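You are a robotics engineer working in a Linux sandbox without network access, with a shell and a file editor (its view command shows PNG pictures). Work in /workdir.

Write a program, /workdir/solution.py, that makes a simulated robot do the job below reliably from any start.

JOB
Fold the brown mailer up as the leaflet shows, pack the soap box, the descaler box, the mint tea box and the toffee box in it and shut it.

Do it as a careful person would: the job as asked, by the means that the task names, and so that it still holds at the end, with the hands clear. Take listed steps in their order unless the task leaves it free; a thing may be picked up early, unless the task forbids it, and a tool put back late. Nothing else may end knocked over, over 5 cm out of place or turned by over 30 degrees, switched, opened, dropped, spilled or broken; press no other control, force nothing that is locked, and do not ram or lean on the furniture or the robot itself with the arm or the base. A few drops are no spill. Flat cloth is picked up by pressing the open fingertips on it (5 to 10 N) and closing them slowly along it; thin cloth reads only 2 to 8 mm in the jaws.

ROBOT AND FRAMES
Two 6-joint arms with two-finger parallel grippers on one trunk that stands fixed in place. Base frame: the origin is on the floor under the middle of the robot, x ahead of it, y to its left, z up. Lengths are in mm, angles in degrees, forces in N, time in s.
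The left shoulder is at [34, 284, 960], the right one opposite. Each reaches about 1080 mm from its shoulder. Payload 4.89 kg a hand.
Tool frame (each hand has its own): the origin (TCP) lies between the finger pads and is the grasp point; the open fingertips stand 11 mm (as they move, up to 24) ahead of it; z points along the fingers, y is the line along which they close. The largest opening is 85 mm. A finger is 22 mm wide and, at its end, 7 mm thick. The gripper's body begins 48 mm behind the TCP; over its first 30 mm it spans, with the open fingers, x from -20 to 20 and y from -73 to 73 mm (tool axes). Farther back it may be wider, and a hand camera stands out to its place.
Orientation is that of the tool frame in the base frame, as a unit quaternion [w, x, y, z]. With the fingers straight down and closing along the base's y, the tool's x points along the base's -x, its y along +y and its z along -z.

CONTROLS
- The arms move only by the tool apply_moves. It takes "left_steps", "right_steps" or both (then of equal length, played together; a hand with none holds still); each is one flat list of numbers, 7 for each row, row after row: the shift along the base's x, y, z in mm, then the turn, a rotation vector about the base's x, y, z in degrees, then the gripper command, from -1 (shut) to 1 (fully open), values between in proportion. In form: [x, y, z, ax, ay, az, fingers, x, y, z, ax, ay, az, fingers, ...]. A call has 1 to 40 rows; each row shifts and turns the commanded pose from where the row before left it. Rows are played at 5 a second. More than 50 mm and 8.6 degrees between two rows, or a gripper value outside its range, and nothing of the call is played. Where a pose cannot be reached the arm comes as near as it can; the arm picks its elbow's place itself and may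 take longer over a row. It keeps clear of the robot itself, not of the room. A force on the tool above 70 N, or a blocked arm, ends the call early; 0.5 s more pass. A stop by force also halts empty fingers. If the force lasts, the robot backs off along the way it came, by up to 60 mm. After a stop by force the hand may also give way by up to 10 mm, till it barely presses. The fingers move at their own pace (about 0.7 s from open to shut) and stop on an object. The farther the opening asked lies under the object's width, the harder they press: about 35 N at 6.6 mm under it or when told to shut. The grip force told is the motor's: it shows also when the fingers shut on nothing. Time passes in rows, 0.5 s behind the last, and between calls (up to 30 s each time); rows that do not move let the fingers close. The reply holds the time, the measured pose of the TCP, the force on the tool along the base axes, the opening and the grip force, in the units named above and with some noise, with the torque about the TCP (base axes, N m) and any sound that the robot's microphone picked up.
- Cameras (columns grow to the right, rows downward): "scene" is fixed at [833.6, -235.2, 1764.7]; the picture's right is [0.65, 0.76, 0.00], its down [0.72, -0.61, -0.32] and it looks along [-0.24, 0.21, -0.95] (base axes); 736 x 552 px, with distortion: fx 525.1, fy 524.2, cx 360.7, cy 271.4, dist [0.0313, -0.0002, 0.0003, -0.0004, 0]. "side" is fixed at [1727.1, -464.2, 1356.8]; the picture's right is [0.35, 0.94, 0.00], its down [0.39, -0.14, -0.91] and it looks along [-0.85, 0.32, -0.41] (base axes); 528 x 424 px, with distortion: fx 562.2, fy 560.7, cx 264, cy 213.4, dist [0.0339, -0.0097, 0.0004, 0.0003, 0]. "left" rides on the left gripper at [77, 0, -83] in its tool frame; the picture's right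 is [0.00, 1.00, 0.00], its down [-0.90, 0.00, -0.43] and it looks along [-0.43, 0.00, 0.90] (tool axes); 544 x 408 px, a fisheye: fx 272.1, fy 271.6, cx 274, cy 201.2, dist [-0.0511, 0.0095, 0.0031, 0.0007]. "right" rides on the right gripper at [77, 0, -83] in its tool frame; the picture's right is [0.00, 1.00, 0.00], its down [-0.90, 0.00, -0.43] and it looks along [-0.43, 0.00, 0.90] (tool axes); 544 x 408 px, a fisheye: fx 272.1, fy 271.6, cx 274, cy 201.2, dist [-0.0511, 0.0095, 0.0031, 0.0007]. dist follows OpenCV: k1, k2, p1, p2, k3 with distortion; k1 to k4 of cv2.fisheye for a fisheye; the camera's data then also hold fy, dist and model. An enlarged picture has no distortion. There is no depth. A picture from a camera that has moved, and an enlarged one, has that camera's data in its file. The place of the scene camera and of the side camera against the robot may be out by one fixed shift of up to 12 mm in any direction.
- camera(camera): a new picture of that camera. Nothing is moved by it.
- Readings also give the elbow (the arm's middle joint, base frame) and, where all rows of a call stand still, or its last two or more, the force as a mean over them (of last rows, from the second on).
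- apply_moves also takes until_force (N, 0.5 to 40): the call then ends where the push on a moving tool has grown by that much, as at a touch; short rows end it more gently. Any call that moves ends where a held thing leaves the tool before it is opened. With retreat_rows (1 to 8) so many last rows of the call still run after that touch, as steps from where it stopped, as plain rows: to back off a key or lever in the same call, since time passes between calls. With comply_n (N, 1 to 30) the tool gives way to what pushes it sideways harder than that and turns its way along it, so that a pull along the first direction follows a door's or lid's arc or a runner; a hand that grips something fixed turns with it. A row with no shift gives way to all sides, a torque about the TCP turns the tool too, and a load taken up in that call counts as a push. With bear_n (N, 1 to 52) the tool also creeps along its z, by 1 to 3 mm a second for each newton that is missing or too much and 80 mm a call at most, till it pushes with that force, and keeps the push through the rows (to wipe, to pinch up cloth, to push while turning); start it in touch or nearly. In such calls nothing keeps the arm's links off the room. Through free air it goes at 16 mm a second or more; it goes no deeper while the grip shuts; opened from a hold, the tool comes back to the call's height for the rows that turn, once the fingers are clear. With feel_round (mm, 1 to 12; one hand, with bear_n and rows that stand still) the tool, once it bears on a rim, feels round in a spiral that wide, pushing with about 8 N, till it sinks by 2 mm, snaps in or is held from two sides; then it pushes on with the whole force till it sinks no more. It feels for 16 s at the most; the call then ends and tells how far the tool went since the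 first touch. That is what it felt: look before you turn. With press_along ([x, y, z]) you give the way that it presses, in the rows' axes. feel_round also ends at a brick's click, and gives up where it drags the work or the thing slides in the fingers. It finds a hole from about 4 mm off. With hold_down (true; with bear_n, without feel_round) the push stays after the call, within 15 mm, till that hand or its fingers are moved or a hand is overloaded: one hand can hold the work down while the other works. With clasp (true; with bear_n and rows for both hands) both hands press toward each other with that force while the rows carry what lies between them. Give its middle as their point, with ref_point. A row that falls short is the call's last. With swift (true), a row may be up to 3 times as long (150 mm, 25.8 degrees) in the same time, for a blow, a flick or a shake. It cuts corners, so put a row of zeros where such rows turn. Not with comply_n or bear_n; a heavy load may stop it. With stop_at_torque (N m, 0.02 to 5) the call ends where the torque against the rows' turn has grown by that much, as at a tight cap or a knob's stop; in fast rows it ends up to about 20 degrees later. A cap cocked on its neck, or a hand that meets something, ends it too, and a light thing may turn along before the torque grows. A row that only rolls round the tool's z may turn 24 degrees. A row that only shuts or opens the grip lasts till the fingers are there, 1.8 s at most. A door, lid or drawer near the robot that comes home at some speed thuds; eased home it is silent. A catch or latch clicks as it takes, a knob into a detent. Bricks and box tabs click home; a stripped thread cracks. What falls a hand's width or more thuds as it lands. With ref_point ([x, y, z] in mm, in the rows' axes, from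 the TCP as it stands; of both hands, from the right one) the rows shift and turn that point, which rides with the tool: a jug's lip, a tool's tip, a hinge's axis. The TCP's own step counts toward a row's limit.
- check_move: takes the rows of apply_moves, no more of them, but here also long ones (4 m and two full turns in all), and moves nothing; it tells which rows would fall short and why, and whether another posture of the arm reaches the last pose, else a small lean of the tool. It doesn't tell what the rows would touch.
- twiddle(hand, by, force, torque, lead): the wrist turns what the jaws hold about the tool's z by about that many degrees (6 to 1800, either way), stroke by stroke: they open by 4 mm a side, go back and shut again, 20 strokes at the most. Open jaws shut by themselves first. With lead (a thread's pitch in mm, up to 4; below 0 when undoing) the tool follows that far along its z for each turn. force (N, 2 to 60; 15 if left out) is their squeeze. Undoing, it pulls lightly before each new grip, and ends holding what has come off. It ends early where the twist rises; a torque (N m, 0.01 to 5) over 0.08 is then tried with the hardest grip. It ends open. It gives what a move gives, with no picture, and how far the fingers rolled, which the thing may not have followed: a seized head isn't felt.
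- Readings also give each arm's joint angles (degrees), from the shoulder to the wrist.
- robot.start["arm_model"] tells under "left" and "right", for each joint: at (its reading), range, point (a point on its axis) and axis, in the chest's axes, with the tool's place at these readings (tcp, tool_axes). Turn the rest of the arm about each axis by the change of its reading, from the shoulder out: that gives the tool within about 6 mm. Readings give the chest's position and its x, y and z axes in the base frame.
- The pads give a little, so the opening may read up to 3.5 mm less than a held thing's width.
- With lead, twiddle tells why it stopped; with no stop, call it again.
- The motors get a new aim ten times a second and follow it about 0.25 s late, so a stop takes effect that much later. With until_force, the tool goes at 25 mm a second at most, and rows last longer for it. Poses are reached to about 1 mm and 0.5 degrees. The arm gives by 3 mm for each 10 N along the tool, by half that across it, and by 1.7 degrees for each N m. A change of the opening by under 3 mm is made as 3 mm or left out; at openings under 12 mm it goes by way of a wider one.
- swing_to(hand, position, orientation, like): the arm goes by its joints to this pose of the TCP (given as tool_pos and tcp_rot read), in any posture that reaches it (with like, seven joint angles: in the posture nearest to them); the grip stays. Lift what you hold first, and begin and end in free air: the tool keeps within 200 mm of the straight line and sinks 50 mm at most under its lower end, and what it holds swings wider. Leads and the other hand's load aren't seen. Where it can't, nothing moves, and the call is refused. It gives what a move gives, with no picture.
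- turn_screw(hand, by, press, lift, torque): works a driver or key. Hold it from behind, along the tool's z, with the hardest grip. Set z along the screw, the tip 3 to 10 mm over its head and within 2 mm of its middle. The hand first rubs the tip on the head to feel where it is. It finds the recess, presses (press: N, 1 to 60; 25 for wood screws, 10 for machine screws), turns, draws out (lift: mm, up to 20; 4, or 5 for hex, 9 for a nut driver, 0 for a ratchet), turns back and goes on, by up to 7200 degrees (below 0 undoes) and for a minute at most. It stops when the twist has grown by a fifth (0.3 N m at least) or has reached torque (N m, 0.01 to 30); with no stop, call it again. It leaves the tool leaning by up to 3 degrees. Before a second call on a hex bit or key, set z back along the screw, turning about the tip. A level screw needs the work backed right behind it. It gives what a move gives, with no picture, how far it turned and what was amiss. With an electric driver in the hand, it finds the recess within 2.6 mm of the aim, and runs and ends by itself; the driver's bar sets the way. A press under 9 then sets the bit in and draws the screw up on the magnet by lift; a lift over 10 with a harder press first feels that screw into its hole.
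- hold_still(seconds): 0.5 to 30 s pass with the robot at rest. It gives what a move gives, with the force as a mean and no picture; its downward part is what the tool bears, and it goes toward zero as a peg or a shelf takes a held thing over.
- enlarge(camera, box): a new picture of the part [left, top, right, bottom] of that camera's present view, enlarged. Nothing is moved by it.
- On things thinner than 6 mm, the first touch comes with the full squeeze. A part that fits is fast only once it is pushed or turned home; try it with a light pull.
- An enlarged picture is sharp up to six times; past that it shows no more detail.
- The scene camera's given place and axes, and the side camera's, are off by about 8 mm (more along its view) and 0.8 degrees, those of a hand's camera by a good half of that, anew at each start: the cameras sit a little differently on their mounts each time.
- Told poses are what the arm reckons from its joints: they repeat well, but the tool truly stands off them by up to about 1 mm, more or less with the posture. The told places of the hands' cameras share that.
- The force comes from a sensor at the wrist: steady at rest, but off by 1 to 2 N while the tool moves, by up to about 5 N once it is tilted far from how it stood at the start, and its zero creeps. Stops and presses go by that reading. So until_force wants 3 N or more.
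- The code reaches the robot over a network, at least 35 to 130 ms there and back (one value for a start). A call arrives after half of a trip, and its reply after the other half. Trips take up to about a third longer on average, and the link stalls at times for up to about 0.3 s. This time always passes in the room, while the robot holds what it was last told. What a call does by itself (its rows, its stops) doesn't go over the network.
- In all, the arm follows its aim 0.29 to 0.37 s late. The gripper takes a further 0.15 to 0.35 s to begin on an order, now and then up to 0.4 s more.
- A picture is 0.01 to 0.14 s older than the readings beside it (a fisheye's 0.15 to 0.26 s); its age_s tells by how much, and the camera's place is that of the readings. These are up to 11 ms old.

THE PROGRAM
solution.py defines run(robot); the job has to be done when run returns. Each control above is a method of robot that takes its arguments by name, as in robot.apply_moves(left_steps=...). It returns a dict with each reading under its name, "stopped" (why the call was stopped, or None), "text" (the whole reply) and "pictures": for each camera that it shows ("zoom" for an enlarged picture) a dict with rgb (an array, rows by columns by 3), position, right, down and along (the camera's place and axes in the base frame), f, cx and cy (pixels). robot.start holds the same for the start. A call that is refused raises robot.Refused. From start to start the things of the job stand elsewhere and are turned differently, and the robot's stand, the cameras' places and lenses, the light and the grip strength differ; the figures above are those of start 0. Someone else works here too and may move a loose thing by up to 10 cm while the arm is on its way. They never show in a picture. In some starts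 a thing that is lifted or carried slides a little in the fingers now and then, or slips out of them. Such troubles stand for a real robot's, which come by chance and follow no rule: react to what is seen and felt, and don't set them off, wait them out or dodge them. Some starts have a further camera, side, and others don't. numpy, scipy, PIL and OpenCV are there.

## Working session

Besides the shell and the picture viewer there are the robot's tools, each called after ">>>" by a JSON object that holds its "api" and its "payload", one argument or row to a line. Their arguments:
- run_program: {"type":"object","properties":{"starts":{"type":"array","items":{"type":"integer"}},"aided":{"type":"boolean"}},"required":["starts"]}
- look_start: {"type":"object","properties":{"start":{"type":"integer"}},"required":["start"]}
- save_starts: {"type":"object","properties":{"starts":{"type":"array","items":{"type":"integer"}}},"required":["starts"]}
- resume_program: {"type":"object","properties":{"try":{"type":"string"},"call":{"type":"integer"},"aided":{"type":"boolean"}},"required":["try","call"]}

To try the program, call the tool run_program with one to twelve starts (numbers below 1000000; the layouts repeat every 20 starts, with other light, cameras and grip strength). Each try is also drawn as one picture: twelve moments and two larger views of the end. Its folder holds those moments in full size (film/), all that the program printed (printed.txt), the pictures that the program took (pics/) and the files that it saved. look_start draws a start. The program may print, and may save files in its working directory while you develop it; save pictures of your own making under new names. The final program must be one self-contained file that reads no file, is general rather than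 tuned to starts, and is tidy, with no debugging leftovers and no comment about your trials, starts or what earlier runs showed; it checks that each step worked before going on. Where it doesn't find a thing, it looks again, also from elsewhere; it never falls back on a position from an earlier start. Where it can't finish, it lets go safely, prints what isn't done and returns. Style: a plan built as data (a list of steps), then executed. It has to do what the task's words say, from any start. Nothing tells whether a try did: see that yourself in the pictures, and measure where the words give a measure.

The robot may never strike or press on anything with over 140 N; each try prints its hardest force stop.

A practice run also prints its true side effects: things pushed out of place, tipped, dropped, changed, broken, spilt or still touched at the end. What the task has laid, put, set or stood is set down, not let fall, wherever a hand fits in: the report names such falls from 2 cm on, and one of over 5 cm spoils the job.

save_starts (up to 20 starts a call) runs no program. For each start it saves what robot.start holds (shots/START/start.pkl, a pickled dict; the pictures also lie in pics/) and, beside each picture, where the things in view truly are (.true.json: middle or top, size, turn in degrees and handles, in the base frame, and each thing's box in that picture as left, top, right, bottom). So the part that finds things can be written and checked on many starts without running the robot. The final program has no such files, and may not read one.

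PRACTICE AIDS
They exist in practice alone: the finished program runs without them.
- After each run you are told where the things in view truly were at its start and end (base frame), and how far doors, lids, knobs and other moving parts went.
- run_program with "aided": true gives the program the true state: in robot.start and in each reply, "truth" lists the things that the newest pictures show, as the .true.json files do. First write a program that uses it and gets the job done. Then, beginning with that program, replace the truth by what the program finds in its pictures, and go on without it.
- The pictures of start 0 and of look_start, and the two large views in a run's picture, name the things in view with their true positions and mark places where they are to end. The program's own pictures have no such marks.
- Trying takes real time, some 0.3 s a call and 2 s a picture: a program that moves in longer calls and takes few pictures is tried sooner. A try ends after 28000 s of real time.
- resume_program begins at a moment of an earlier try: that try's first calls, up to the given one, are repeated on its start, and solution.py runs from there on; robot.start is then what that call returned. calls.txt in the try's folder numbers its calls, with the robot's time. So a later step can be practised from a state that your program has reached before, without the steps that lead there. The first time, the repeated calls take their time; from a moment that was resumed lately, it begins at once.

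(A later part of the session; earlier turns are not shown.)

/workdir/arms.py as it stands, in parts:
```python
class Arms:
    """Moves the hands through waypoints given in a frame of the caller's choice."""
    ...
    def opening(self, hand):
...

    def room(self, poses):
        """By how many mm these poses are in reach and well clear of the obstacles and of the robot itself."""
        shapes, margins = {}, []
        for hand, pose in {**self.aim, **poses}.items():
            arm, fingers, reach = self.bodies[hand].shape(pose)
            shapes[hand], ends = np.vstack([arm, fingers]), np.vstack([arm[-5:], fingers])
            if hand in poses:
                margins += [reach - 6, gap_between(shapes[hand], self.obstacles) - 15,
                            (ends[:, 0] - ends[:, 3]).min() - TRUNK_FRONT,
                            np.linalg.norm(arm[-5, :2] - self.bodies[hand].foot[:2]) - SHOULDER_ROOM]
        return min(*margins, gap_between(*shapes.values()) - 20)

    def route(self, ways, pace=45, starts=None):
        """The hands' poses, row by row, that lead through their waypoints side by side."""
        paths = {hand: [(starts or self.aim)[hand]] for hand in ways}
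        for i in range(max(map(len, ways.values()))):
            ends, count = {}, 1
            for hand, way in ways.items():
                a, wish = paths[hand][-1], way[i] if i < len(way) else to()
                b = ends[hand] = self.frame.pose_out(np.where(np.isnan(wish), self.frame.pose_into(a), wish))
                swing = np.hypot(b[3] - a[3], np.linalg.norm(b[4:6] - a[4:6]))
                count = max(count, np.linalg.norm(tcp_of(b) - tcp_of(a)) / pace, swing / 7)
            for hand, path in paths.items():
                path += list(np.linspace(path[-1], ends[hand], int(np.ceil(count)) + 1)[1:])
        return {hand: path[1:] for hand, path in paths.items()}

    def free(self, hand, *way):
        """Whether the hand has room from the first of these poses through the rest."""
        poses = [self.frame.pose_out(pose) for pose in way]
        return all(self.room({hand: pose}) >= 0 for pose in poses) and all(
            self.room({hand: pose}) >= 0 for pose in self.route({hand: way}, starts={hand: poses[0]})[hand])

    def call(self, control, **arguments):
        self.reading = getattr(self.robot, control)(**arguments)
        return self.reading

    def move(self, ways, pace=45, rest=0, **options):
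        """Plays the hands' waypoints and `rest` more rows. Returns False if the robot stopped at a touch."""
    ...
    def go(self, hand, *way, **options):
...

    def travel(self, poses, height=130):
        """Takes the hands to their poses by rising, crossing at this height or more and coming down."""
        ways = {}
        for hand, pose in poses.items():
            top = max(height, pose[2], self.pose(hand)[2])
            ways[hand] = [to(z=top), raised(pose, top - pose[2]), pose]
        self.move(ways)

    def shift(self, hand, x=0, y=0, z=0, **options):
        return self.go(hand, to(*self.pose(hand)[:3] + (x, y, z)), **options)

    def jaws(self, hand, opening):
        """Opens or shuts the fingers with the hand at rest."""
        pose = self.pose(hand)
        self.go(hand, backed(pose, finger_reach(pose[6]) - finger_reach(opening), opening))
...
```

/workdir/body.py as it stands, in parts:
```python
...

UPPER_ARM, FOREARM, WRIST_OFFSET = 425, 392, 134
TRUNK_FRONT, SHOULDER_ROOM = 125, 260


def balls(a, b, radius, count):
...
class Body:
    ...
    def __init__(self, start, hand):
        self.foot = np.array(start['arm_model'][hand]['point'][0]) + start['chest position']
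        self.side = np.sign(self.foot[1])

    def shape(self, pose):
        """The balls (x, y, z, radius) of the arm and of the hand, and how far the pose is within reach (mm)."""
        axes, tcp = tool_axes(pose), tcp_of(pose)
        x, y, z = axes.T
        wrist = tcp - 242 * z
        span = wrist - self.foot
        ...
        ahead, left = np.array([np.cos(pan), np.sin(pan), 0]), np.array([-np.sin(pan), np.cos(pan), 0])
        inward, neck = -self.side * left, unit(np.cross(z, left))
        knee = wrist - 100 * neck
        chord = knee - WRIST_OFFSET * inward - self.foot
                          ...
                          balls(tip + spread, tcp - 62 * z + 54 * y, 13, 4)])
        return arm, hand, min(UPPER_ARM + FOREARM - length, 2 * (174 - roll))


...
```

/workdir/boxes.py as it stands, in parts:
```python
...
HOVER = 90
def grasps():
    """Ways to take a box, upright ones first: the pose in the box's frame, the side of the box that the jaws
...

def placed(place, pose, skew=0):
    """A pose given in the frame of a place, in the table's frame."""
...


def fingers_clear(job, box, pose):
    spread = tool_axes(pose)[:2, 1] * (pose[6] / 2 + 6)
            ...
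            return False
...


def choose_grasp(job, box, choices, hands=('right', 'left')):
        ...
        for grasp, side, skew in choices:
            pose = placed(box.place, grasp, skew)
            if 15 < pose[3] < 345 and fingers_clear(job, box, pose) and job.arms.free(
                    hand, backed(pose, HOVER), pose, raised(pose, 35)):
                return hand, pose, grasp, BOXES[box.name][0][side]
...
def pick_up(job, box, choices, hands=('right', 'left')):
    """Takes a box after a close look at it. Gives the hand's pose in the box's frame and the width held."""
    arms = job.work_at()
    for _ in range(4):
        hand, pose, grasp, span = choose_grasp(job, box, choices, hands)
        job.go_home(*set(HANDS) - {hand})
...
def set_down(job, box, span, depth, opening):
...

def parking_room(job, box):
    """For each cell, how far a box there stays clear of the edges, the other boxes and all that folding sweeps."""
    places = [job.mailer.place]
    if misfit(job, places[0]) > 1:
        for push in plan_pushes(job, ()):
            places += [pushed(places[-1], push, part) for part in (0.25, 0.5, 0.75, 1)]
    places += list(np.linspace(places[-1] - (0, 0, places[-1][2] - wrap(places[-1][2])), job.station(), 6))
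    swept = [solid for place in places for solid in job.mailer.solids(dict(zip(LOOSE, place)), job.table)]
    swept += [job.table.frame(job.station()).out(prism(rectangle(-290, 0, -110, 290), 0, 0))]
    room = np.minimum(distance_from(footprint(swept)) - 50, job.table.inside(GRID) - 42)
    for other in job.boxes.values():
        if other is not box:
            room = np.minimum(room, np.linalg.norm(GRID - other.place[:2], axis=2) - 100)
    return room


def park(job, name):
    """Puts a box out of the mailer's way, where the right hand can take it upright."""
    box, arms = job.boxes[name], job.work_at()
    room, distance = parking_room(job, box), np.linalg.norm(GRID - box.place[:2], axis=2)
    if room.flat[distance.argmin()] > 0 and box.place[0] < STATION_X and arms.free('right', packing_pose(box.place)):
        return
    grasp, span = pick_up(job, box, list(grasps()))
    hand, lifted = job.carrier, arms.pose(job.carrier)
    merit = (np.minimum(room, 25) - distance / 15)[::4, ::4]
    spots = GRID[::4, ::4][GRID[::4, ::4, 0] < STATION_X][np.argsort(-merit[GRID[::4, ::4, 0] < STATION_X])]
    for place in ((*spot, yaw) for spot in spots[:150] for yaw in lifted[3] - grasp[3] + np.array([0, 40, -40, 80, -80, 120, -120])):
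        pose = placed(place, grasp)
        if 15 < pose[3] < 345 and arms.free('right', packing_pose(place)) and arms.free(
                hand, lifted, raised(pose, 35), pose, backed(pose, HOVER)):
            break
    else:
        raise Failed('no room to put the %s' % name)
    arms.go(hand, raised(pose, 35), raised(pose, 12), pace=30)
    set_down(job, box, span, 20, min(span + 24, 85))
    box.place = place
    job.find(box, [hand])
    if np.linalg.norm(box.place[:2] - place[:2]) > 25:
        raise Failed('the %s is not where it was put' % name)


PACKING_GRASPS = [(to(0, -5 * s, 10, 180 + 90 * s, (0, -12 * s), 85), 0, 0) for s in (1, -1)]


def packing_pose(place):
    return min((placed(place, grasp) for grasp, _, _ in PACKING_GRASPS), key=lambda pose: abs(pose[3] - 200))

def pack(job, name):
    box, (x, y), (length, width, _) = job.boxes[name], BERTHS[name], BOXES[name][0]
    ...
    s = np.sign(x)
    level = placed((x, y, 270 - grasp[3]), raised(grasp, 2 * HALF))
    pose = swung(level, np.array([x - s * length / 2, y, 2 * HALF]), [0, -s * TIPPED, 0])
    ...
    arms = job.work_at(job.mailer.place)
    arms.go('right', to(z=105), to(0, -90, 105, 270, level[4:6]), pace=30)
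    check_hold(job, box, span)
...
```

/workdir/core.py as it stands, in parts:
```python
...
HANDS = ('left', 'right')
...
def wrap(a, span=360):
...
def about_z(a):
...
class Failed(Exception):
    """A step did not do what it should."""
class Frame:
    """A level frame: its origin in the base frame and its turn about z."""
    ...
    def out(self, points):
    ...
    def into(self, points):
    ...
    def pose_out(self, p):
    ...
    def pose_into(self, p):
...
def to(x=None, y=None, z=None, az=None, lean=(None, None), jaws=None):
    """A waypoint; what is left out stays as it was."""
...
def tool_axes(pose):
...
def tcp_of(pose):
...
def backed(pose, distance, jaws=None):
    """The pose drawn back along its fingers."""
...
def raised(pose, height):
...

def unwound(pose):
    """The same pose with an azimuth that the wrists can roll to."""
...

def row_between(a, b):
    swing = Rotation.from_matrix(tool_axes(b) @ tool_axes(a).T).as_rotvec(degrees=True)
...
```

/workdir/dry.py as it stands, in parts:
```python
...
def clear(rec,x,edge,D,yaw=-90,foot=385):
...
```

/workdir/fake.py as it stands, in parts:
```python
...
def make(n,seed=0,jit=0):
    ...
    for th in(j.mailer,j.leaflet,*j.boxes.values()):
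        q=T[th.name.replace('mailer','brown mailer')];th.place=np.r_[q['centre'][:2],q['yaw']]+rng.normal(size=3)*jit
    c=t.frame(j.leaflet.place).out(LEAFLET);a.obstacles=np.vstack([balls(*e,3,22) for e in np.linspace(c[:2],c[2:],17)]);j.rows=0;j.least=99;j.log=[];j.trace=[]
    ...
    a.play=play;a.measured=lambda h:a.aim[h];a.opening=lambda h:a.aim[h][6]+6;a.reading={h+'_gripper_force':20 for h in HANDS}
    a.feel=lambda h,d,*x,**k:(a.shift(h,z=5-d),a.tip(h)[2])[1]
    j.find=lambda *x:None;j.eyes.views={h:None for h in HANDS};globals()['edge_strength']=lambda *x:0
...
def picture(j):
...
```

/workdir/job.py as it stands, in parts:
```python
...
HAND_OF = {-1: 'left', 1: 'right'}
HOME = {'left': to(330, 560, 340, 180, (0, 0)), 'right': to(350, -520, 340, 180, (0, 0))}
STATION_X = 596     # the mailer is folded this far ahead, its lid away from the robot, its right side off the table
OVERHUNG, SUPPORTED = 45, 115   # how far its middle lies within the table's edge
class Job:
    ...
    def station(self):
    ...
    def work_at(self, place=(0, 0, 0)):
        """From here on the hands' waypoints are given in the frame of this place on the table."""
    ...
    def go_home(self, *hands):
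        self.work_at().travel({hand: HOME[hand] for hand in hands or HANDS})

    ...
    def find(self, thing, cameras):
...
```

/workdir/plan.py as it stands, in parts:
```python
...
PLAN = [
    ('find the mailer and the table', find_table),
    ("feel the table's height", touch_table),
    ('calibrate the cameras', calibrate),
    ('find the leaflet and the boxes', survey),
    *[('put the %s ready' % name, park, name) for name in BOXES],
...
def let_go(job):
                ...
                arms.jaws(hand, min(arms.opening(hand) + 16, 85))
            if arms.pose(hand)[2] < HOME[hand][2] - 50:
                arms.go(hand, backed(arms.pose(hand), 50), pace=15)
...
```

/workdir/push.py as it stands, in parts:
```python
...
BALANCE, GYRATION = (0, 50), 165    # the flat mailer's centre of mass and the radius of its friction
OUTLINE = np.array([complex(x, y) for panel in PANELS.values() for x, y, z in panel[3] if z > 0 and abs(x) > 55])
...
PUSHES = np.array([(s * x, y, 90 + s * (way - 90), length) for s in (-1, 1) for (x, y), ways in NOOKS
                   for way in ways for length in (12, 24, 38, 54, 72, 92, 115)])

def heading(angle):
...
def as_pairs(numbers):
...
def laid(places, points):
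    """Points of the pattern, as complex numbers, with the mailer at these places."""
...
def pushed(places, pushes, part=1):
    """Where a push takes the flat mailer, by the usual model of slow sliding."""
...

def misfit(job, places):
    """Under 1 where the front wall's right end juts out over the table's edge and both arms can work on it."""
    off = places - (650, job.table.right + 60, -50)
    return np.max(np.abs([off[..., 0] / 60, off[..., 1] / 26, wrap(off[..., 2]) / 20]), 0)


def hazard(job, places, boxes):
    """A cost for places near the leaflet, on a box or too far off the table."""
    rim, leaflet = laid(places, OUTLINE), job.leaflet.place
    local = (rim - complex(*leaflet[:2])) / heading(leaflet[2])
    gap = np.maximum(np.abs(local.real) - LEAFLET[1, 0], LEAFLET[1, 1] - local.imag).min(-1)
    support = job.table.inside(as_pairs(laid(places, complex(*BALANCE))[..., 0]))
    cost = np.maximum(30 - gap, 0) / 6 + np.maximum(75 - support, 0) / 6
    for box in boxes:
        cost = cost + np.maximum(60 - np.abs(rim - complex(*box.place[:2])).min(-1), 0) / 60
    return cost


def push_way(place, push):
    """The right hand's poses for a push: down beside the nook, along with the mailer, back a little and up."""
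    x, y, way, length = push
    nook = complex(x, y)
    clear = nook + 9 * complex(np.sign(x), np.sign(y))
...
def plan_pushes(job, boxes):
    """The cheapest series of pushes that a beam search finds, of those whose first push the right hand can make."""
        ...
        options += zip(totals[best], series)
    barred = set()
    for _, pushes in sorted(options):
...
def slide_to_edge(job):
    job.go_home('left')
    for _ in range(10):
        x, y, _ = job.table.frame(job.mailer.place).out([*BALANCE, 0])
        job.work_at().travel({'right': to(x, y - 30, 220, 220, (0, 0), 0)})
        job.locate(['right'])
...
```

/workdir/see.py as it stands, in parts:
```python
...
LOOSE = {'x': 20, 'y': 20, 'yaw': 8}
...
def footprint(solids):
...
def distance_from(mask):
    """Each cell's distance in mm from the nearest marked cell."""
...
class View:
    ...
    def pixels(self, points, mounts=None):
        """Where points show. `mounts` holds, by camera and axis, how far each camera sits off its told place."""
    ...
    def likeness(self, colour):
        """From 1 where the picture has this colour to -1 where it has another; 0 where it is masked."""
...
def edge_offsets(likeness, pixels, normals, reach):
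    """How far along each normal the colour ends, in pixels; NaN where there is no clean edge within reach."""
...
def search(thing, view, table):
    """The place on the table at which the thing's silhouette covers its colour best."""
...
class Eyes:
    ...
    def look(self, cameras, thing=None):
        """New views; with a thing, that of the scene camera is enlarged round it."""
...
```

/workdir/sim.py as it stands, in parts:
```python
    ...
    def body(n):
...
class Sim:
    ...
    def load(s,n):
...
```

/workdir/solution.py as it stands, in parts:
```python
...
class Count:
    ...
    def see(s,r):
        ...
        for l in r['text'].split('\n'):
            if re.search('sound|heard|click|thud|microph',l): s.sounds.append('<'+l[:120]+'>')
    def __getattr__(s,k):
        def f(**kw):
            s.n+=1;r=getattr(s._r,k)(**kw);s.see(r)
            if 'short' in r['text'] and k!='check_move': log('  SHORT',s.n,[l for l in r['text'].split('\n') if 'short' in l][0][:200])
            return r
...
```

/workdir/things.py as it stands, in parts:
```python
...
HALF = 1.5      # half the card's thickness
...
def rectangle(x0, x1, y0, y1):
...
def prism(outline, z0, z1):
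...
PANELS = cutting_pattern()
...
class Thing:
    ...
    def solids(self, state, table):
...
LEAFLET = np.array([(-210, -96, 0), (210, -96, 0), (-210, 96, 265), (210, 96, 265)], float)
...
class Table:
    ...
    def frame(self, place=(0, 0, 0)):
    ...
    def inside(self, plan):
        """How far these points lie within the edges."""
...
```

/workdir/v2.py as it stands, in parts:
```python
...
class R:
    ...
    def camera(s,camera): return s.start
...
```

View /workdir/mine/m.png

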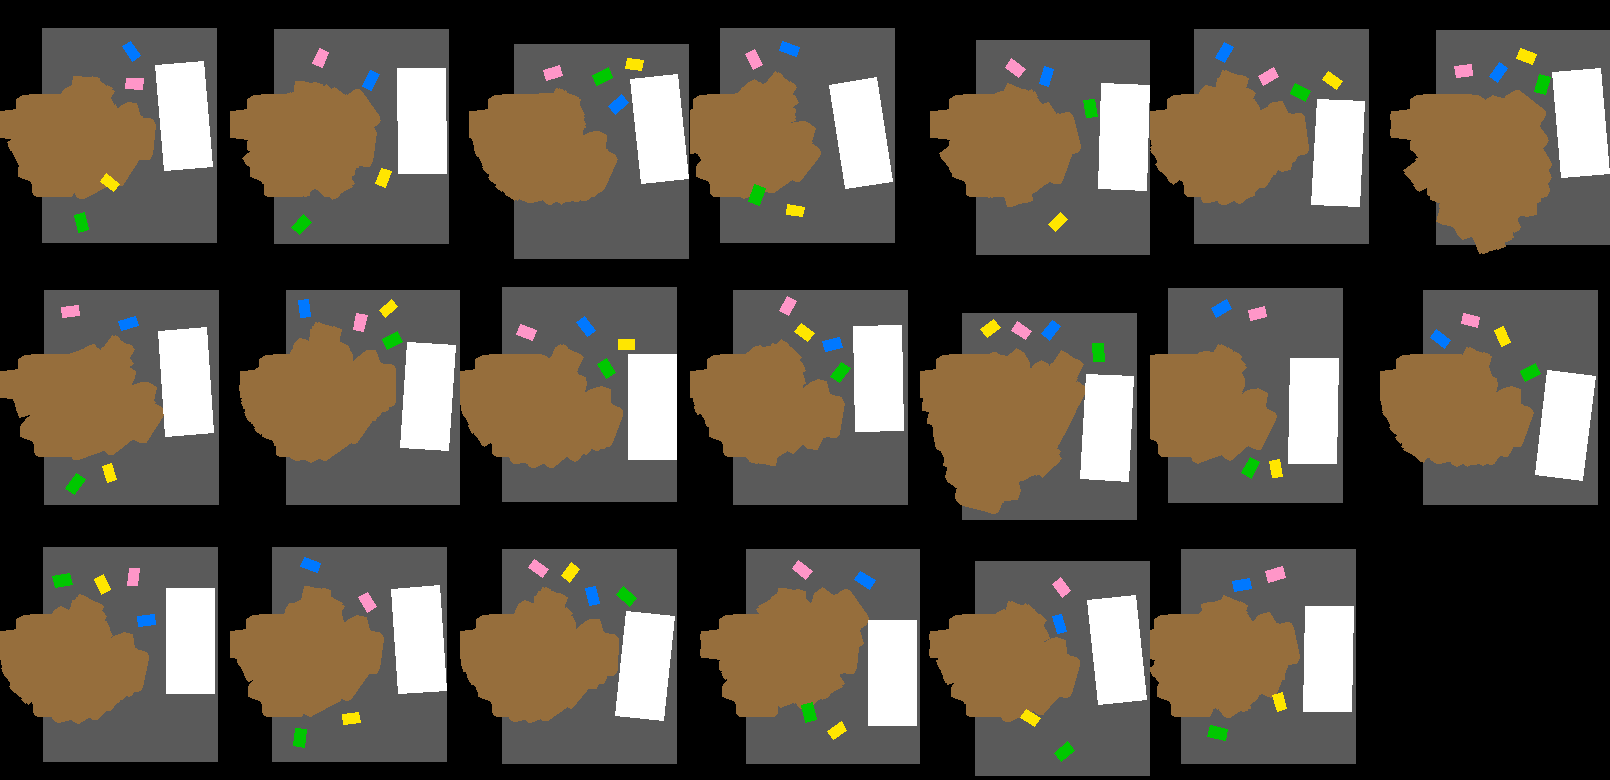

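```bash
cd /workdir && python - <<'E'
import re
s=open('arms.py').read()
a=s.index("    def travel(");b=s.index("    def shift(")
s=s[:a]+'''    def travel(self, poses, height=130):
        """Takes the hands to their poses, crossing at this height or more, by the first way that has room."""
        def way(hand, detour):
            now, pose = self.pose(hand), poses[hand]
            start, end = raised(now, max(height - now[2], 0)), raised(pose, max(height - pose[2], 0))
            top, hub = max(start[2], end[2]), self.frame.into([*HUB[:2], self.frame.origin[2] + HUB[2]])
            return [start, *([], [to(z=top), raised(end, top - end[2])], [to(*hub, end[3], (0, 0))])[detour], end, pose]

        def room(ways):
            paths = self.route(ways)
            return min(0, *[self.room(dict(zip(paths, row))) for row in zip(*paths.values())])
        self.move(max(({hand: way(hand, detour) for hand in poses} for detour in (1, 0, 2)), key=room))

'''+s[b:]
s=s.replace("ends, count = {}, 1","ends, count = {}, 1")
open('arms.py','w').write(s)
s=open('body.py').read().replace("TRUNK_FRONT, SHOULDER_ROOM = 125, 260","TRUNK_FRONT, SHOULDER_ROOM = 125, 260\nHUB = 640, 40, 330      # a point high over the table that both hands reach");open('body.py','w').write(s)
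s=open('job.py').read().replace('''        self.work_at().travel({hand: HOME[hand] for hand in hands or HANDS})''','''        arms = self.work_at()
        away = [hand for hand in hands or HANDS if np.nanmax(np.abs(arms.pose(hand) - HOME[hand])) > 5]
        if away:
            arms.travel({hand: HOME[hand] for hand in away})''');open('job.py','w').write(s)
s=open('push.py').read()
s=re.sub(r"OUTLINE = .*","OUTLINE = np.array([complex(s * x, y) for s in (-1, 1) for x, y in (\n    (50, -119), (124, -115), (149, -101), (227, -53), (227, 0), (227, 53), (149, 101), (138, 171), (138, 210), (72, 288))])",s)
s=s.replace("(12, 24, 38, 54, 72, 92, 115)","(14, 28, 44, 62, 82, 105, 130)")
a=s.index("def misfit(");b=s.index("def push_way(")
s=s[:a]+'''def misfit(job, places):
    """Under 1 where the front wall's right end juts out over the table's edge and both arms can work on it."""
    off = places - (650, job.table.right + 60, -50)
    return np.linalg.norm([off[..., 0] / 65, off[..., 1] / 27, wrap(off[..., 2]) / 21], axis=0)


def leaflet_gap(job, points):
    local = (points - complex(*job.leaflet.place[:2])) / heading(job.leaflet.place[2])
    return np.maximum(np.abs(local.real) - LEAFLET[1, 0], LEAFLET[1, 1] - local.imag)


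def hazard(job, places, boxes):
    """A cost for each push's place: near the leaflet, on a box, too far off the table, or the nook out of reach."""
    rim, nook = laid(places, OUTLINE), laid(places, PUSHES[:, :1] + 1j * PUSHES[:, 1:2])[..., 0]
    support = job.table.inside(as_pairs(laid(places, complex(*BALANCE))[..., 0]))
    stretch = np.abs(nook - complex(*job.arms.bodies['right'].foot[:2]))
    shortfalls = [30 - leaflet_gap(job, rim).min(-1), 75 - support, 50 - leaflet_gap(job, nook), stretch - 880]
    shortfalls += [(60 - np.abs(rim - complex(*box.place[:2])).min(-1)) / 10 for box in boxes]
    return np.maximum(shortfalls, 0).sum(0) / 6


'''+s[b:]
a=s.index("    for _ in range(4):\n        ends");b=s.index("    barred = set()")
s=s[:a]+'''    for _ in range(6):
        ends = pushed(places[:, None], PUSHES)
        spent = costs[:, None] + 0.2 + PUSHES[:, 3] / 500
        spent += sum(hazard(job, pushed(places[:, None], PUSHES, part), boxes) for part in (0.1, 0.55, 1))
        totals = spent + np.maximum(misfit(job, ends), 0.3)
        order = np.argsort(totals, axis=None)
        distinct = np.unique(np.round(ends.reshape(-1, 3)[order] / (20, 20, 8)), axis=0, return_index=True)[1]
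        best = np.unravel_index(order[np.sort(distinct)[:80]], totals.shape)
        places, costs, series = ends[best], spent[best], [series[i] + [j] for i, j in zip(*best)]
        options += zip(totals[best], series)
'''+s[b:]
s=s.replace("for _ in range(10):","for _ in range(14):").replace("to(x, y - 30, 220, 220, (0, 0), 0)","to(min(x, 750), min(y - 30, 50), 220, 220, (0, 0), 0)")
open('push.py','w').write(s)
s=open('boxes.py').read()
a=s.index("def parking_room(");b=s.index("PACKING_GRASPS =")
s=s[:a]+'''def parking_room(job, box):
    """For each cell, how far a box there stays clear of the edges and the other things, and of all that folding sweeps."""
    places = [job.mailer.place]
    if misfit(job, places[0]) > 1:
        for push in plan_pushes(job, ()):
            places += [pushed(places[-1], push, part) for part in (0.25, 0.5, 0.75, 1)]
    places += list(np.linspace((*places[-1][:2], wrap(places[-1][2])), job.station(), 6))
    swept = [solid for place in places for solid in job.mailer.solids(dict(zip(LOOSE, place)), job.table)]
    swept += [job.table.frame(job.station()).out(prism(rectangle(-290, 0, -110, 290), 0, 0))]
    gaps = [job.table.inside(GRID) - 42, leaflet_gap(job, GRID @ (1, 1j)) - 90]
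    gaps += [np.linalg.norm(GRID - other.place[:2], axis=2) - 100 for other in job.boxes.values() if other is not box]
    return np.min(gaps, 0), distance_from(footprint(swept)) - 50


def choose_spot(job, grasp, merit):
    """The place of most merit to which the hand can carry its box and from which the right hand can pack it."""
    arms, lifted = job.arms, job.arms.pose(job.carrier)
    spots = GRID[::5, ::5].reshape(-1, 2)[np.argsort(-merit[::5, ::5], axis=None)]
    for spot in spots[:400]:
        for swing in (0, 40, -40, 80, -80, 120, -120):
            place = (*spot, lifted[3] - grasp[3] + swing)
            pose = placed(place, grasp)
            if 15 < pose[3] < 345 and arms.free('right', packing_pose(place)) and arms.free(
                    job.carrier, backed(pose, HOVER), pose, raised(pose, 35), lifted):
                return place
    raise Failed('no room to put the box')


def park(job, name):
    """Puts a box out of the mailer's way, where the right hand can take it upright; by stages if need be."""
    box, arms = job.boxes[name], job.work_at()
    for stage in range(3):
        free, unswept = parking_room(job, box)
        unswept = np.minimum(unswept, STATION_X - 120 - GRID[..., 0])
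        distance = np.linalg.norm(GRID - box.place[:2], axis=2)
        if np.minimum(free + 10, unswept).flat[distance.argmin()] > -15 * stage:
            return
        grasp, span = pick_up(job, box, list(grasps()))
        hand = job.carrier
        place = choose_spot(job, grasp, 5 * np.minimum(free, 0) + np.minimum(free, 15) + np.minimum(unswept, 25) - distance / 15)
        arms.go(hand, raised(placed(place, grasp), 35), raised(placed(place, grasp), 12), pace=30)
        set_down(job, box, span, 20, min(span + 24, 85))
        box.place = place
        job.find(box, [hand])


'''+s[b:]
open('boxes.py','w').write(s)
E
timeout 550 python fake.py 4 9 'range(20)' | cut -c1-330
```

```text
0 109s cpu3 mi:r15 to:r0 push(156 71 265 130)/2 push(-156 -71 45 105)/2  [8:-9]
1 171s cpu6 so:r0 de:r0 mi:r20 to:r15 push(156 -71 155 130)/3 push(-94 239 -15 105)/2 push(-94 239 -15 105)/1  [8:-9]
2 121s cpu4 de:r0 mi:r35 to:r25 push(-94 239 -40 44)/2 push(156 71 265 44)/1  [8:-9]
3 105s cpu4 mi:r0 to:r15 push(-156 71 -25 44)/2 push(-94 239 -15 44)/1  [8:-9]
4 55s cpu3 so:r0 de:r0 mi:r15  FAIL put the toffee box ready: the toffee box is out of reach [('park', 121), ('pu', 33), ('pick_up', 57), ('choose_grasp', 44)]
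5 143s cpu4 so:r0 de:r0 mi:r15 to:r20 push(156 71 225 82)/2 push(-94 239 -15 105)/1  [8:-9]
6 186s cpu6 so:r0 de:r0 mi:r45 to:r30 push(94 239 195 44)/6 push(156 71 225 105)/5 push(-156 -71 85 130)/4 push(-94 239 -40 82)/2 push(156 71 265 62)/1  [8:-9]
7 151s cpu5 de:r0 mi:r15 to:r15 push(156 71 265 130)/4 push(156 -71 95 44)/3 push(-156 -71 45 44)/2 push(-156 -71 5 105)/1  [8:-9]
8 123s cpu4 de:r0 mi:r5 to:r20 push(156 71 225 28)/2 push(-94 239 -15 130)/1  [8:-9]
9 124s cpu4 so:r0 mi:r20 to:r35 push(156 71 265 82)/2 push(-156 71 -5 105)/1  [8:-9]
10 126s cpu4 de:r0 mi:r15 to:r50 push(156 71 265 82)/2 push(-94 239 -15 44)/1  [8:-9]
11 197s cpu6 mi:r30 to:r20 push(156 71 185 130)/3 push(156 -71 95 130)/5 push(-94 239 -65 105)/6 push(156 -71 95 105)/5 push(-156 -71 5 28)/4 push(-156 71 -85 105)/3 push(156 -71 95 62)/2 push(-156 71 -85 44)/1  [8:-9]
12 94s cpu3 mi:r10 to:r30 push(-94 239 -40 105)/1  [8:-9]
13 125s cpu4 so:r0 mi:r45 to:r10 push(156 71 265 44)/2 push(-94 239 -40 62)/1  [8:-9]
14 122s cpu4 de:r0 mi:r15 to:r15 push(156 71 245 28)/2 push(-94 239 -15 82)/1  [8:-9]
15 107s cpu3 mi:r10 to:r15 push(-94 239 -15 82)/2 push(-94 239 -40 62)/1  [8:-9]
16 127s cpu4 so:r0 mi:r5 to:r20 push(156 71 265 130)/3 push(-156 -71 45 130)/1  [8:-9]
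17 40s cpu2 so:r0 mi:r5  FAIL put the toffee box ready: the toffee box is out of reach [('park', 121), ('pu', 33), ('pick_up', 57), ('choose_grasp', 44)]
18 142s cpu5 de:r0 mi:l20 to:r5 push(156 71 265 44)/2 push(-94 239 -15 44)/1  [5:-9] [6:-9] [8:-9]
19 107s cpu3 mi:r5 to:r5 push(156 71 265 105)/3 push(-94 239 -15 44)/2  [8:-9]
```

View /workdir/mine/m.png

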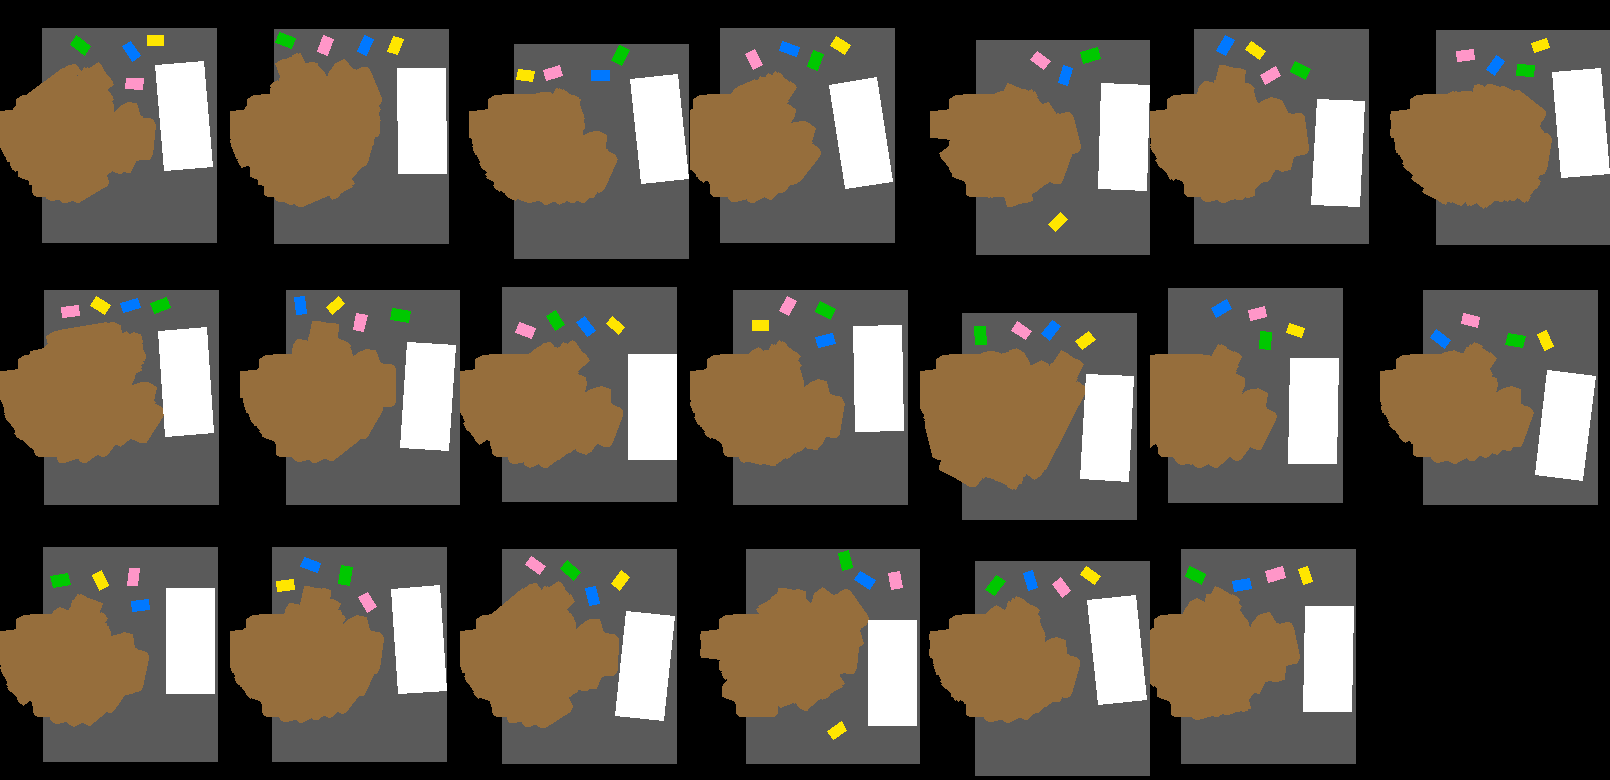

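```bash
cd /workdir && python - <<'E'
s=open('arms.py').read()
a=s.index("    def free(");b=s.index("    def call(")
s=s[:a]+'''    def free(self, hand, *way):
        """Whether the hand has room from the first of these poses through the rest, with the other hand at home."""
        def fits(poses):
            return all(self.room({hand: pose}, HOME) >= 0 for pose in poses)
        ends = [self.frame.pose_out(pose) for pose in way]
        return fits(ends) and fits(self.route({hand: way}, starts={hand: ends[0]})[hand])

'''+s[b:]
s=s.replace("def room(self, poses):","def room(self, poses, others=None):").replace("{**self.aim, **poses}","{**(others or self.aim), **poses}")
s=s.replace("self.frame.into([*HUB[:2], self.frame.origin[2] + HUB[2]])","self.frame.into(HUB)")
open('arms.py','w').write(s)
s=open('body.py').read().replace("HUB = 640, 40, 330      #","HOME = {'left': to(360, 560, 1080, 180, (0, 0), 85), 'right': to(350, -520, 1080, 180, (0, 0), 85)}\nHUB = 640, 40, 1070     #");open('body.py','w').write(s)
s=open('job.py').read()
s=s.replace("HOME = {'left': to(330, 560, 340, 180, (0, 0)), 'right': to(350, -520, 340, 180, (0, 0))}\n","")
s=s.replace("np.nanmax(np.abs(arms.pose(hand) - HOME[hand])) > 5","np.abs(arms.aim[hand] - HOME[hand]).max() > 5").replace("{hand: HOME[hand] for hand in away}","{hand: arms.frame.pose_into(HOME[hand]) for hand in away}")
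open('job.py','w').write(s)
s=open('plan.py').read().replace("arms.pose(hand)[2] < HOME","arms.aim[hand][2] < HOME");open('plan.py','w').write(s)
s=open('push.py').read().replace("0.2 + PUSHES","0.3 + PUSHES");open('push.py','w').write(s)
E
sed -i 's/a.feel=lambda h,d,\*x,\*\*k:(a.shift(h,z=5-d)/a.feel=lambda h,d,*x,**k:(a.shift(h,z=6-d)/' fake.py
(timeout 550 python fake.py 4 99 'range(10)' > mine/a.txt & timeout 550 python fake.py 4 99 'range(10,20)' > mine/b.txt; wait); cat mine/a.txt mine/b.txt | sed 's/push([^)]*)/p/g' | cut -c1-300
```

```text
0 477s cpu7 mi:r15 to:r0 p/2 p/1 so:r12 de:r12 mi:r12  [8:-10] FAIL pack the toffee box: the toffee box is out of reach [('pack', 140), ('pu', 33), ('pick_up', 57), ('choose_grasp', 44)]
1 509s cpu9 so:r0 de:r0 mi:r20 to:r15 p/3 p/2 p/1 so:r12 de:r12  [8:-10] FAIL pack the mint tea box: the mint tea box is out of reach [('pack', 140), ('pu', 33), ('pick_up', 57), ('choose_grasp', 44)]
2 641s cpu10 de:r0 mi:r35 to:r25 p/2 p/1 so:r12 de:r12 mi:r12 to:r12  [8:-10]
3 643s cpu9 mi:r0 to:r15 p/2 p/1 so:r12 de:r12 mi:r12 to:r12  [8:-10]
4 688s cpu11 so:r0 de:r0 mi:r15 to:l10 p/2 p/1 so:r12 de:r12 mi:r12 to:r12  [8:-10]
5 670s cpu10 so:r0 de:r0 mi:r15 to:r20 p/2 p/1 so:r12 de:r12 mi:r12 to:r12  [8:-10]
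6 561s cpu10 so:r0 de:r0 mi:r45 to:r30 p/6 p/5 p/4 p/2 p/1 so:r12 de:r12 mi:r12  [8:-10] FAIL pack the toffee box: there is no room for the arms [('pack', 146), ('go', 105), ('move', 76)]
7 482s cpu8 de:r0 mi:r15 to:r15 p/3 p/3 p/2 p/1 so:r12 de:r12  [8:-10] FAIL pack the descaler box: there is no room for the arms [('pack', 146), ('go', 105), ('move', 76)]
8 468s cpu7 de:r0 mi:r5 to:r20 p/2 p/1 so:r12 de:r12  [8:-10] FAIL pack the mint tea box: the mint tea box is out of reach [('pack', 140), ('pu', 33), ('pick_up', 57), ('choose_grasp', 44)]
9 651s cpu10 so:r0 mi:r20 to:r35 p/2 p/1 so:r12 de:r12 mi:r12 to:r12  [8:-10]
10 653s cpu10 de:r0 mi:r15 to:r50 p/2 p/1 so:r12 de:r12 mi:r12 to:r12  [8:-10]
11 722s cpu12 mi:r30 to:r20 p/3 p/5 p/6 p/5 p/4 p/3 p/2 p/1 so:r12 de:r12  [8:-10]
12 621s cpu9 mi:r10 to:r30 p/1 so:r12 de:r12 mi:r12 to:r12  [8:-10]
13 648s cpu10 so:r0 mi:r45 to:r10 p/2 p/1 so:r12 de:r12 mi:r12 to:r12  [8:-10]
14 651s cpu10 de:r0 mi:r15 to:r15 p/2 p/1 so:r12 de:r12 mi:r12 to:r12  [8:-10]
15 638s cpu9 mi:r10 to:r15 p/2 p/1 so:r12 de:r12 mi:r12 to:r12  [8:-10]
16 654s cpu9 so:r0 mi:r5 to:r20 p/2 p/1 so:r12 de:r12 mi:r12 to:r12  [8:-10]
17 706s cpu11 so:r0 mi:r5 to:l5 p/3 p/2 p/1 p/1 so:r12 de:r12 mi:r12 to:r12  [8:-10]
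18 673s cpu10 de:r0 mi:l20 to:r5 p/2 p/1 so:r12 de:r12 mi:r12 to:r12  [5:-9] [6:-9] [8:-10]
19 632s cpu9 mi:r5 to:r5 p/3 p/2 so:r12 de:r12 mi:r12 to:r12  [8:-10]
```

```bash
cd /workdir && python - <<'E'
s=open('core.py').read()
a=s.index("def unwound(");b=s.index("def row_between(");s=s[:a]+s[b:];open('core.py','w').write(s)
s=open('body.py').read()
s=s.replace('''    def shape(self, pose):''','''    def pan(self, pose):
        span = tcp_of(pose) - WRIST_BACK * tool_axes(pose)[:, 2] - self.foot
        return np.degrees(np.arctan2(span[1], span[0]) + self.side * np.arcsin(min(1, WRIST_OFFSET / np.hypot(*span[:2]))))

    def unwound(self, pose):
        """The same pose with its azimuth in the one turn through which the wrist rolls."""
        return np.r_[pose[:3], self.pan(pose) + (pose[3] - self.pan(pose)) % 360, pose[4:]]

    def shape(self, pose):''')
a=s.index("        wrist = tcp - 242");b=s.index("        inward, neck")
s=s[:a]+'''        wrist = tcp - WRIST_BACK * z
        left = about_z(self.pan(pose))[:, 1]
'''+s[b:]
s=s.replace("UPPER_ARM, FOREARM, WRIST_OFFSET = 425, 392, 134","UPPER_ARM, FOREARM, WRIST_OFFSET, WRIST_BACK = 425, 392, 134, 242").replace("2 * (174 - roll)","170 - roll")
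open('body.py','w').write(s)
s=open('boxes.py').read()
a=s.index("def placed(");b=s.index("def fingers_clear(")
s=s[:a]+'''def placed(job, hand, place, grasp, skew=0):
    """The hand's pose for a grasp of a box at this place."""
    askew = np.r_[grasp[:3], Frame(yaw=skew).pose_out(grasp)[3:]]
    return job.arms.bodies[hand].unwound(Frame([*place[:2], 0], place[2]).pose_out(askew))


'''+s[b:]
s=s.replace('''            pose = placed(box.place, grasp, skew)
            if 15 < pose[3] < 345 and fingers_clear(job, box, pose) and job.arms.free(
                    hand, backed(pose, HOVER), pose, raised(pose, 35)):''','''            pose = placed(job, hand, box.place, grasp, skew)
            if fingers_clear(job, box, pose) and job.arms.free(hand, backed(pose, HOVER), pose, raised(pose, 35)):''')
s=s.replace('''            pose = placed(place, grasp)
            if 15 < pose[3] < 345 and arms.free('right', packing_pose(place)) and arms.free(
                    job.carrier, backed(pose, HOVER), pose, raised(pose, 35), lifted):''','''            pose = placed(job, job.carrier, place, grasp)
            if handy(job, place) and arms.free(job.carrier, backed(pose, HOVER), pose, raised(pose, 35), lifted):''')
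s=s.replace("> -15 * stage:","> -15 * stage and handy(job, box.place, 4):")
s=s.replace("arms.go(hand, raised(placed(place, grasp), 35), raised(placed(place, grasp), 12), pace=30)","pose = placed(job, hand, place, grasp)\n        arms.go(hand, raised(pose, 35), raised(pose, 12), pace=30)")
a=s.index("def packing_pose(");b=s.index("def pack(")
s=s[:a]+'''def handy(job, place, margin=12):
    """Whether the right hand could take a box for packing there, and that much nearer to the robot."""
    poses = [placed(job, 'right', np.subtract(place, (margin, 0, 0)), grasp) for grasp, _, _ in PACKING_GRASPS]
    return any(job.arms.free('right', backed(pose, HOVER), pose - (0, 0, 0, margin, 0, 0, 0), pose + (0, 0, 0, margin, 0, 0, 0))
               for pose in poses)


'''+s[b:]
s=s.replace("level = placed((x, y, 270 - grasp[3]), raised(grasp, 2 * HALF))","level = Frame([x, y, 2 * HALF], 270 - grasp[3]).pose_out(grasp)")
s=s.replace("arms.go('right', to(z=105), to(0, -90, 105, 270, level[4:6]), pace=30)","arms.travel({'right': to(0, -90, 105, 270, level[4:6], level[6])}, 105)")
open('boxes.py','w').write(s)
E
(timeout 550 python fake.py 4 99 'range(10)' > mine/a.txt & timeout 550 python fake.py 4 99 'range(10,20)' > mine/b.txt; wait); cat mine/a.txt mine/b.txt | sed 's/push([^)]*)/p/g;s/..:r12//g' | cut -c1-300
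cat > dev.py <<'E'


import builtins, traceback, json
STOP=99;STATE=None;BEGIN=0;EXTRA=None
def log(*a):
    with open('log.txt','a') as f: builtins.print(*a,file=f)
def print(*a): log('!!',*a);builtins.print(*a)
class Count:
    def __init__(s,r):
        s._r=r;s.n=0;s.T={};s.start=dict(r.start);s.Refused=r.Refused;s.see(r.start)
        s.start.setdefault('arm_model',{'left':{'point':[[60,420,0]]},'right':{'point':[[60,-420,0]]}});s.start.setdefault('chest position',[0,0,960])
    def see(s,r):
        for t in r.get('truth') or []: s.T[t['name'].replace('brown mailer ','').replace('brown ','')]={**t,'n':s.n}
        for l in r['text'].split('\n'):
            if re.search('sound|heard|click|thud|microph',l): log('   #%d <%s>'%(s.n,l[:100]))
        if r.get('stopped') and not re.search('grown|grew|touch',r['stopped']): log('   #%d STOP'%s.n,r['stopped'][:110])
    def __getattr__(s,k):
        def f(**kw):
            s.n+=1;r=getattr(s._r,k)(**kw);s.see(r)
            if 'short' in r['text'] and k!='check_move': log('  SHORT',s.n,[l for l in r['text'].split('\n') if 'short' in l][0][:200])
            return r
        return f
fm=lambda v,p='%.0f':'('+' '.join(p%x for x in v)+')'
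ab=lambda k:''.join(w[0] for w in k.split()) if ' ' in k else k
def overlay(name,thing,state,views,table):
    ims=[]
    for v in views:
        I=np.ascontiguousarray(v.picture['rgb'][...,::-1]).copy();I[v.clear==0]=I[v.clear==0]//2+20;so=thing.solids(state,table);b,n=v.rim(so)
        if len(b):
            p=v.pixels(b@np.vstack(so),state);o=edge_offsets(v.likeness(thing.colour),p,n,5)
            for q,e in zip(p,o): cv2.circle(I,tuple(np.int32(q*8).tolist()),8,(0,255,0) if abs(e)<1.5 else (0,255,255) if abs(e)<3 else (0,0,255),-1,shift=3)
        k=min(544/I.shape[1],408/I.shape[0]);I=cv2.resize(I,None,fx=k,fy=k,interpolation=cv2.INTER_AREA)[:408,:544];J=np.zeros((408,544,3),np.uint8);J[:I.shape[0],:I.shape[1]]=I;ims.append(J)
    cv2.imwrite(name,np.hstack(ims))
def run(robot,run0=run):
    global fit,attempt,check_folds,PLAN,edge_strength
    r=Count(robot);fit0,attempt0,feel0,init0,es0,cf0=fit,attempt,Arms.feel,Job.__init__,edge_strength,check_folds;J=[];ES={}
    def fit(thing,guess,views,table,spreads):
        val,m,t=fit0(thing,guess,views,table,spreads);q=r.T.get(thing.name);p=np.array([val[k] for k in LOOSE]);o=''
        if q: e=p-np.r_[q['centre'][:2],q['yaw']];e[2]=wrap(e[2],180);o='err'+fm(e,'%.1f')+('?' if r.n-q['n']>4 else '')+(' tilt%d'%q['tilt'] if q['tilt']>1 else '')
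        for k in val:
            if k in PANELS and k not in J[0].locked:
                tr=r.T.get(k,{}).get('now')
                if tr is None or abs(tr-val[k])>5: o+=' %s=%d'%(ab(k),val[k])+('' if tr is None else '/%d'%tr)
        log('   #%d'%r.n,thing.name[:6],''.join(v.camera[0] for v in views),'%d/%d'%(m,t),fm(p),o);overlay('o%03d_%s.jpg'%(r.n,thing.name[:4]),thing,{**guess,**val},views,table)
        return val,m,t
    def edge_strength(v,m,t,panel,a): ES.setdefault(panel,{})[a]=x=es0(v,m,t,panel,a);return x
    def check_folds(*a):
        try: cf0(*a)
        finally:
            for k,c in ES.items(): log('   es',ab(k),'best',max(c,key=c.get),'true',r.T.get(k,{}).get('now'),''.join(str(min(9,int(x*40))) for x in c.values()))
            ES.clear()
    def feel(s,hand,*a,**k): z=feel0(s,hand,*a,**k);log('   #%d feel %s %.1f open %.1f'%(r.n,hand[0],z,s.opening(hand)));return z
    def init(j,rb):
        init0(j,rb);J.append(j)
        if STATE:
            S=STATE;r.n=S['n'];vars(j.table).update(S['table']);j.eyes.mounts.update(zip(j.eyes.mounts,S['mounts']));j.holder,j.inset,j.locked=S['holder'],S['inset'],set(S['locked'])
            for th in(j.mailer,j.leaflet,*j.boxes.values()): th.state.update(S['things'][th.name])
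            for h in HANDS: j.arms.aim[h]=np.array(S['aim'][h])
            c=j.table.frame(j.leaflet.place).out(LEAFLET);j.arms.obstacles=np.vstack([balls(*e,3,22) for e in np.linspace(c[:2],c[2:],17)]);j.eyes.look(['scene'])
    def attempt(j,title,*a):
        i=[p[0] for p in FULL].index(title) if title!='extra' else 99;log('%d %s  #%d t%.0f'%(i,title,r.n,j.arms.reading['clock']));ok=attempt0(j,title,*a)
        if ok: json.dump({'n':r.n,'table':vars(j.table),'mounts':list(j.eyes.mounts.values()),'holder':j.holder,'inset':j.inset,'locked':list(j.locked),'aim':{h:list(j.arms.aim[h]) for h in HANDS},'things':{t.name:t.state for t in(j.mailer,j.leaflet,*j.boxes.values())}},open('state%d.json'%(i+1),'w'),default=float)
        return ok
    Arms.feel,Job.__init__=feel,init;FULL=PLAN;PLAN=PLAN[BEGIN:STOP]+([('extra',EXTRA)] if EXTRA else [])
    try: run0(r)
    except Exception: log(traceback.format_exc());raise
    log('END #%d t%.0f'%(r.n,J[0].arms.reading['clock']))
E
cat > mk.sh <<'E'
#!/bin/sh
# mk.sh [STOP [RUN BEGIN]] ; mk.sh final
cd /workdir && cat core.py body.py arms.py things.py see.py job.py push.py boxes.py fold.py shut.py plan.py > solution.py
if [ "$1" != final ]; then cat dev.py >> solution.py; echo "STOP=${1:-99}" >> solution.py
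if [ -n "$2" ]; then echo "BEGIN=$3;STATE=json.loads('''$(cat runs/$2/state$3.json)''')" >> solution.py; python -c "import json;print('call',json.load(open('runs/$2/state$3.json'))['n'])"; fi
[ -n "$4" ] && cat $4 >> solution.py; fi
python -m py_compile solution.py
E
./mk.sh
```

```text
0 650s cpu10 mi:r15 to:r0 p/2 p/1      [8:-10]
1 701s cpu12 so:r0 de:r0 mi:r20 to:r15 p/3 p/2 p/1      [8:-10]
2 649s cpu11 de:r0 mi:r35 to:r25 p/2 p/1      [8:-10]
3 645s cpu11 mi:r0 to:r15 p/2 p/1      [8:-10]
4 688s cpu12 so:r0 de:r0 mi:r15 to:l10 p/2 p/1      [8:-10]
5 669s cpu10 so:r0 de:r0 mi:r15 to:r20 p/2 p/1      [8:-10]
6 719s cpu13 so:r0 de:r0 mi:r45 to:r30 p/6 p/5 p/4 p/2 p/1     [8:-10]
7 685s cpu11 de:r0 mi:r15 to:r15 p/3 p/3 p/2 p/1      [8:-10]
8 657s cpu10 de:r0 mi:r5 to:r20 p/2 p/1      [8:-10]
9 652s cpu10 so:r0 mi:r20 to:r35 p/2 p/1      [8:-10]
10 656s cpu10 de:r0 mi:r15 to:r50 p/2 p/1      [8:-10]
11 723s cpu13 mi:r30 to:r20 p/3 p/5 p/6 p/5 p/4 p/3 p/2 p/1    [8:-10]
12 621s cpu9 mi:r10 to:r30 p/1      [8:-10]
13 647s cpu10 so:r0 mi:r50 to:r10 p/2 p/1      [8:-10]
14 659s cpu11 de:r0 mi:r15 to:r15 p/2 p/1      [8:-10]
15 639s cpu10 mi:r10 to:r15 p/2 p/1      [8:-10]
16 654s cpu10 so:r0 mi:r5 to:r20 p/2 p/1      [8:-10]
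17 712s cpu12 so:r0 mi:r5 to:l5 p/3 p/2 p/1 p/1      [8:-10]
18 674s cpu11 de:r0 mi:l20 to:r5 p/2 p/1      [8:-10]
19 640s cpu10 mi:r5 to:r5 p/3 p/2      [8:-10]
```

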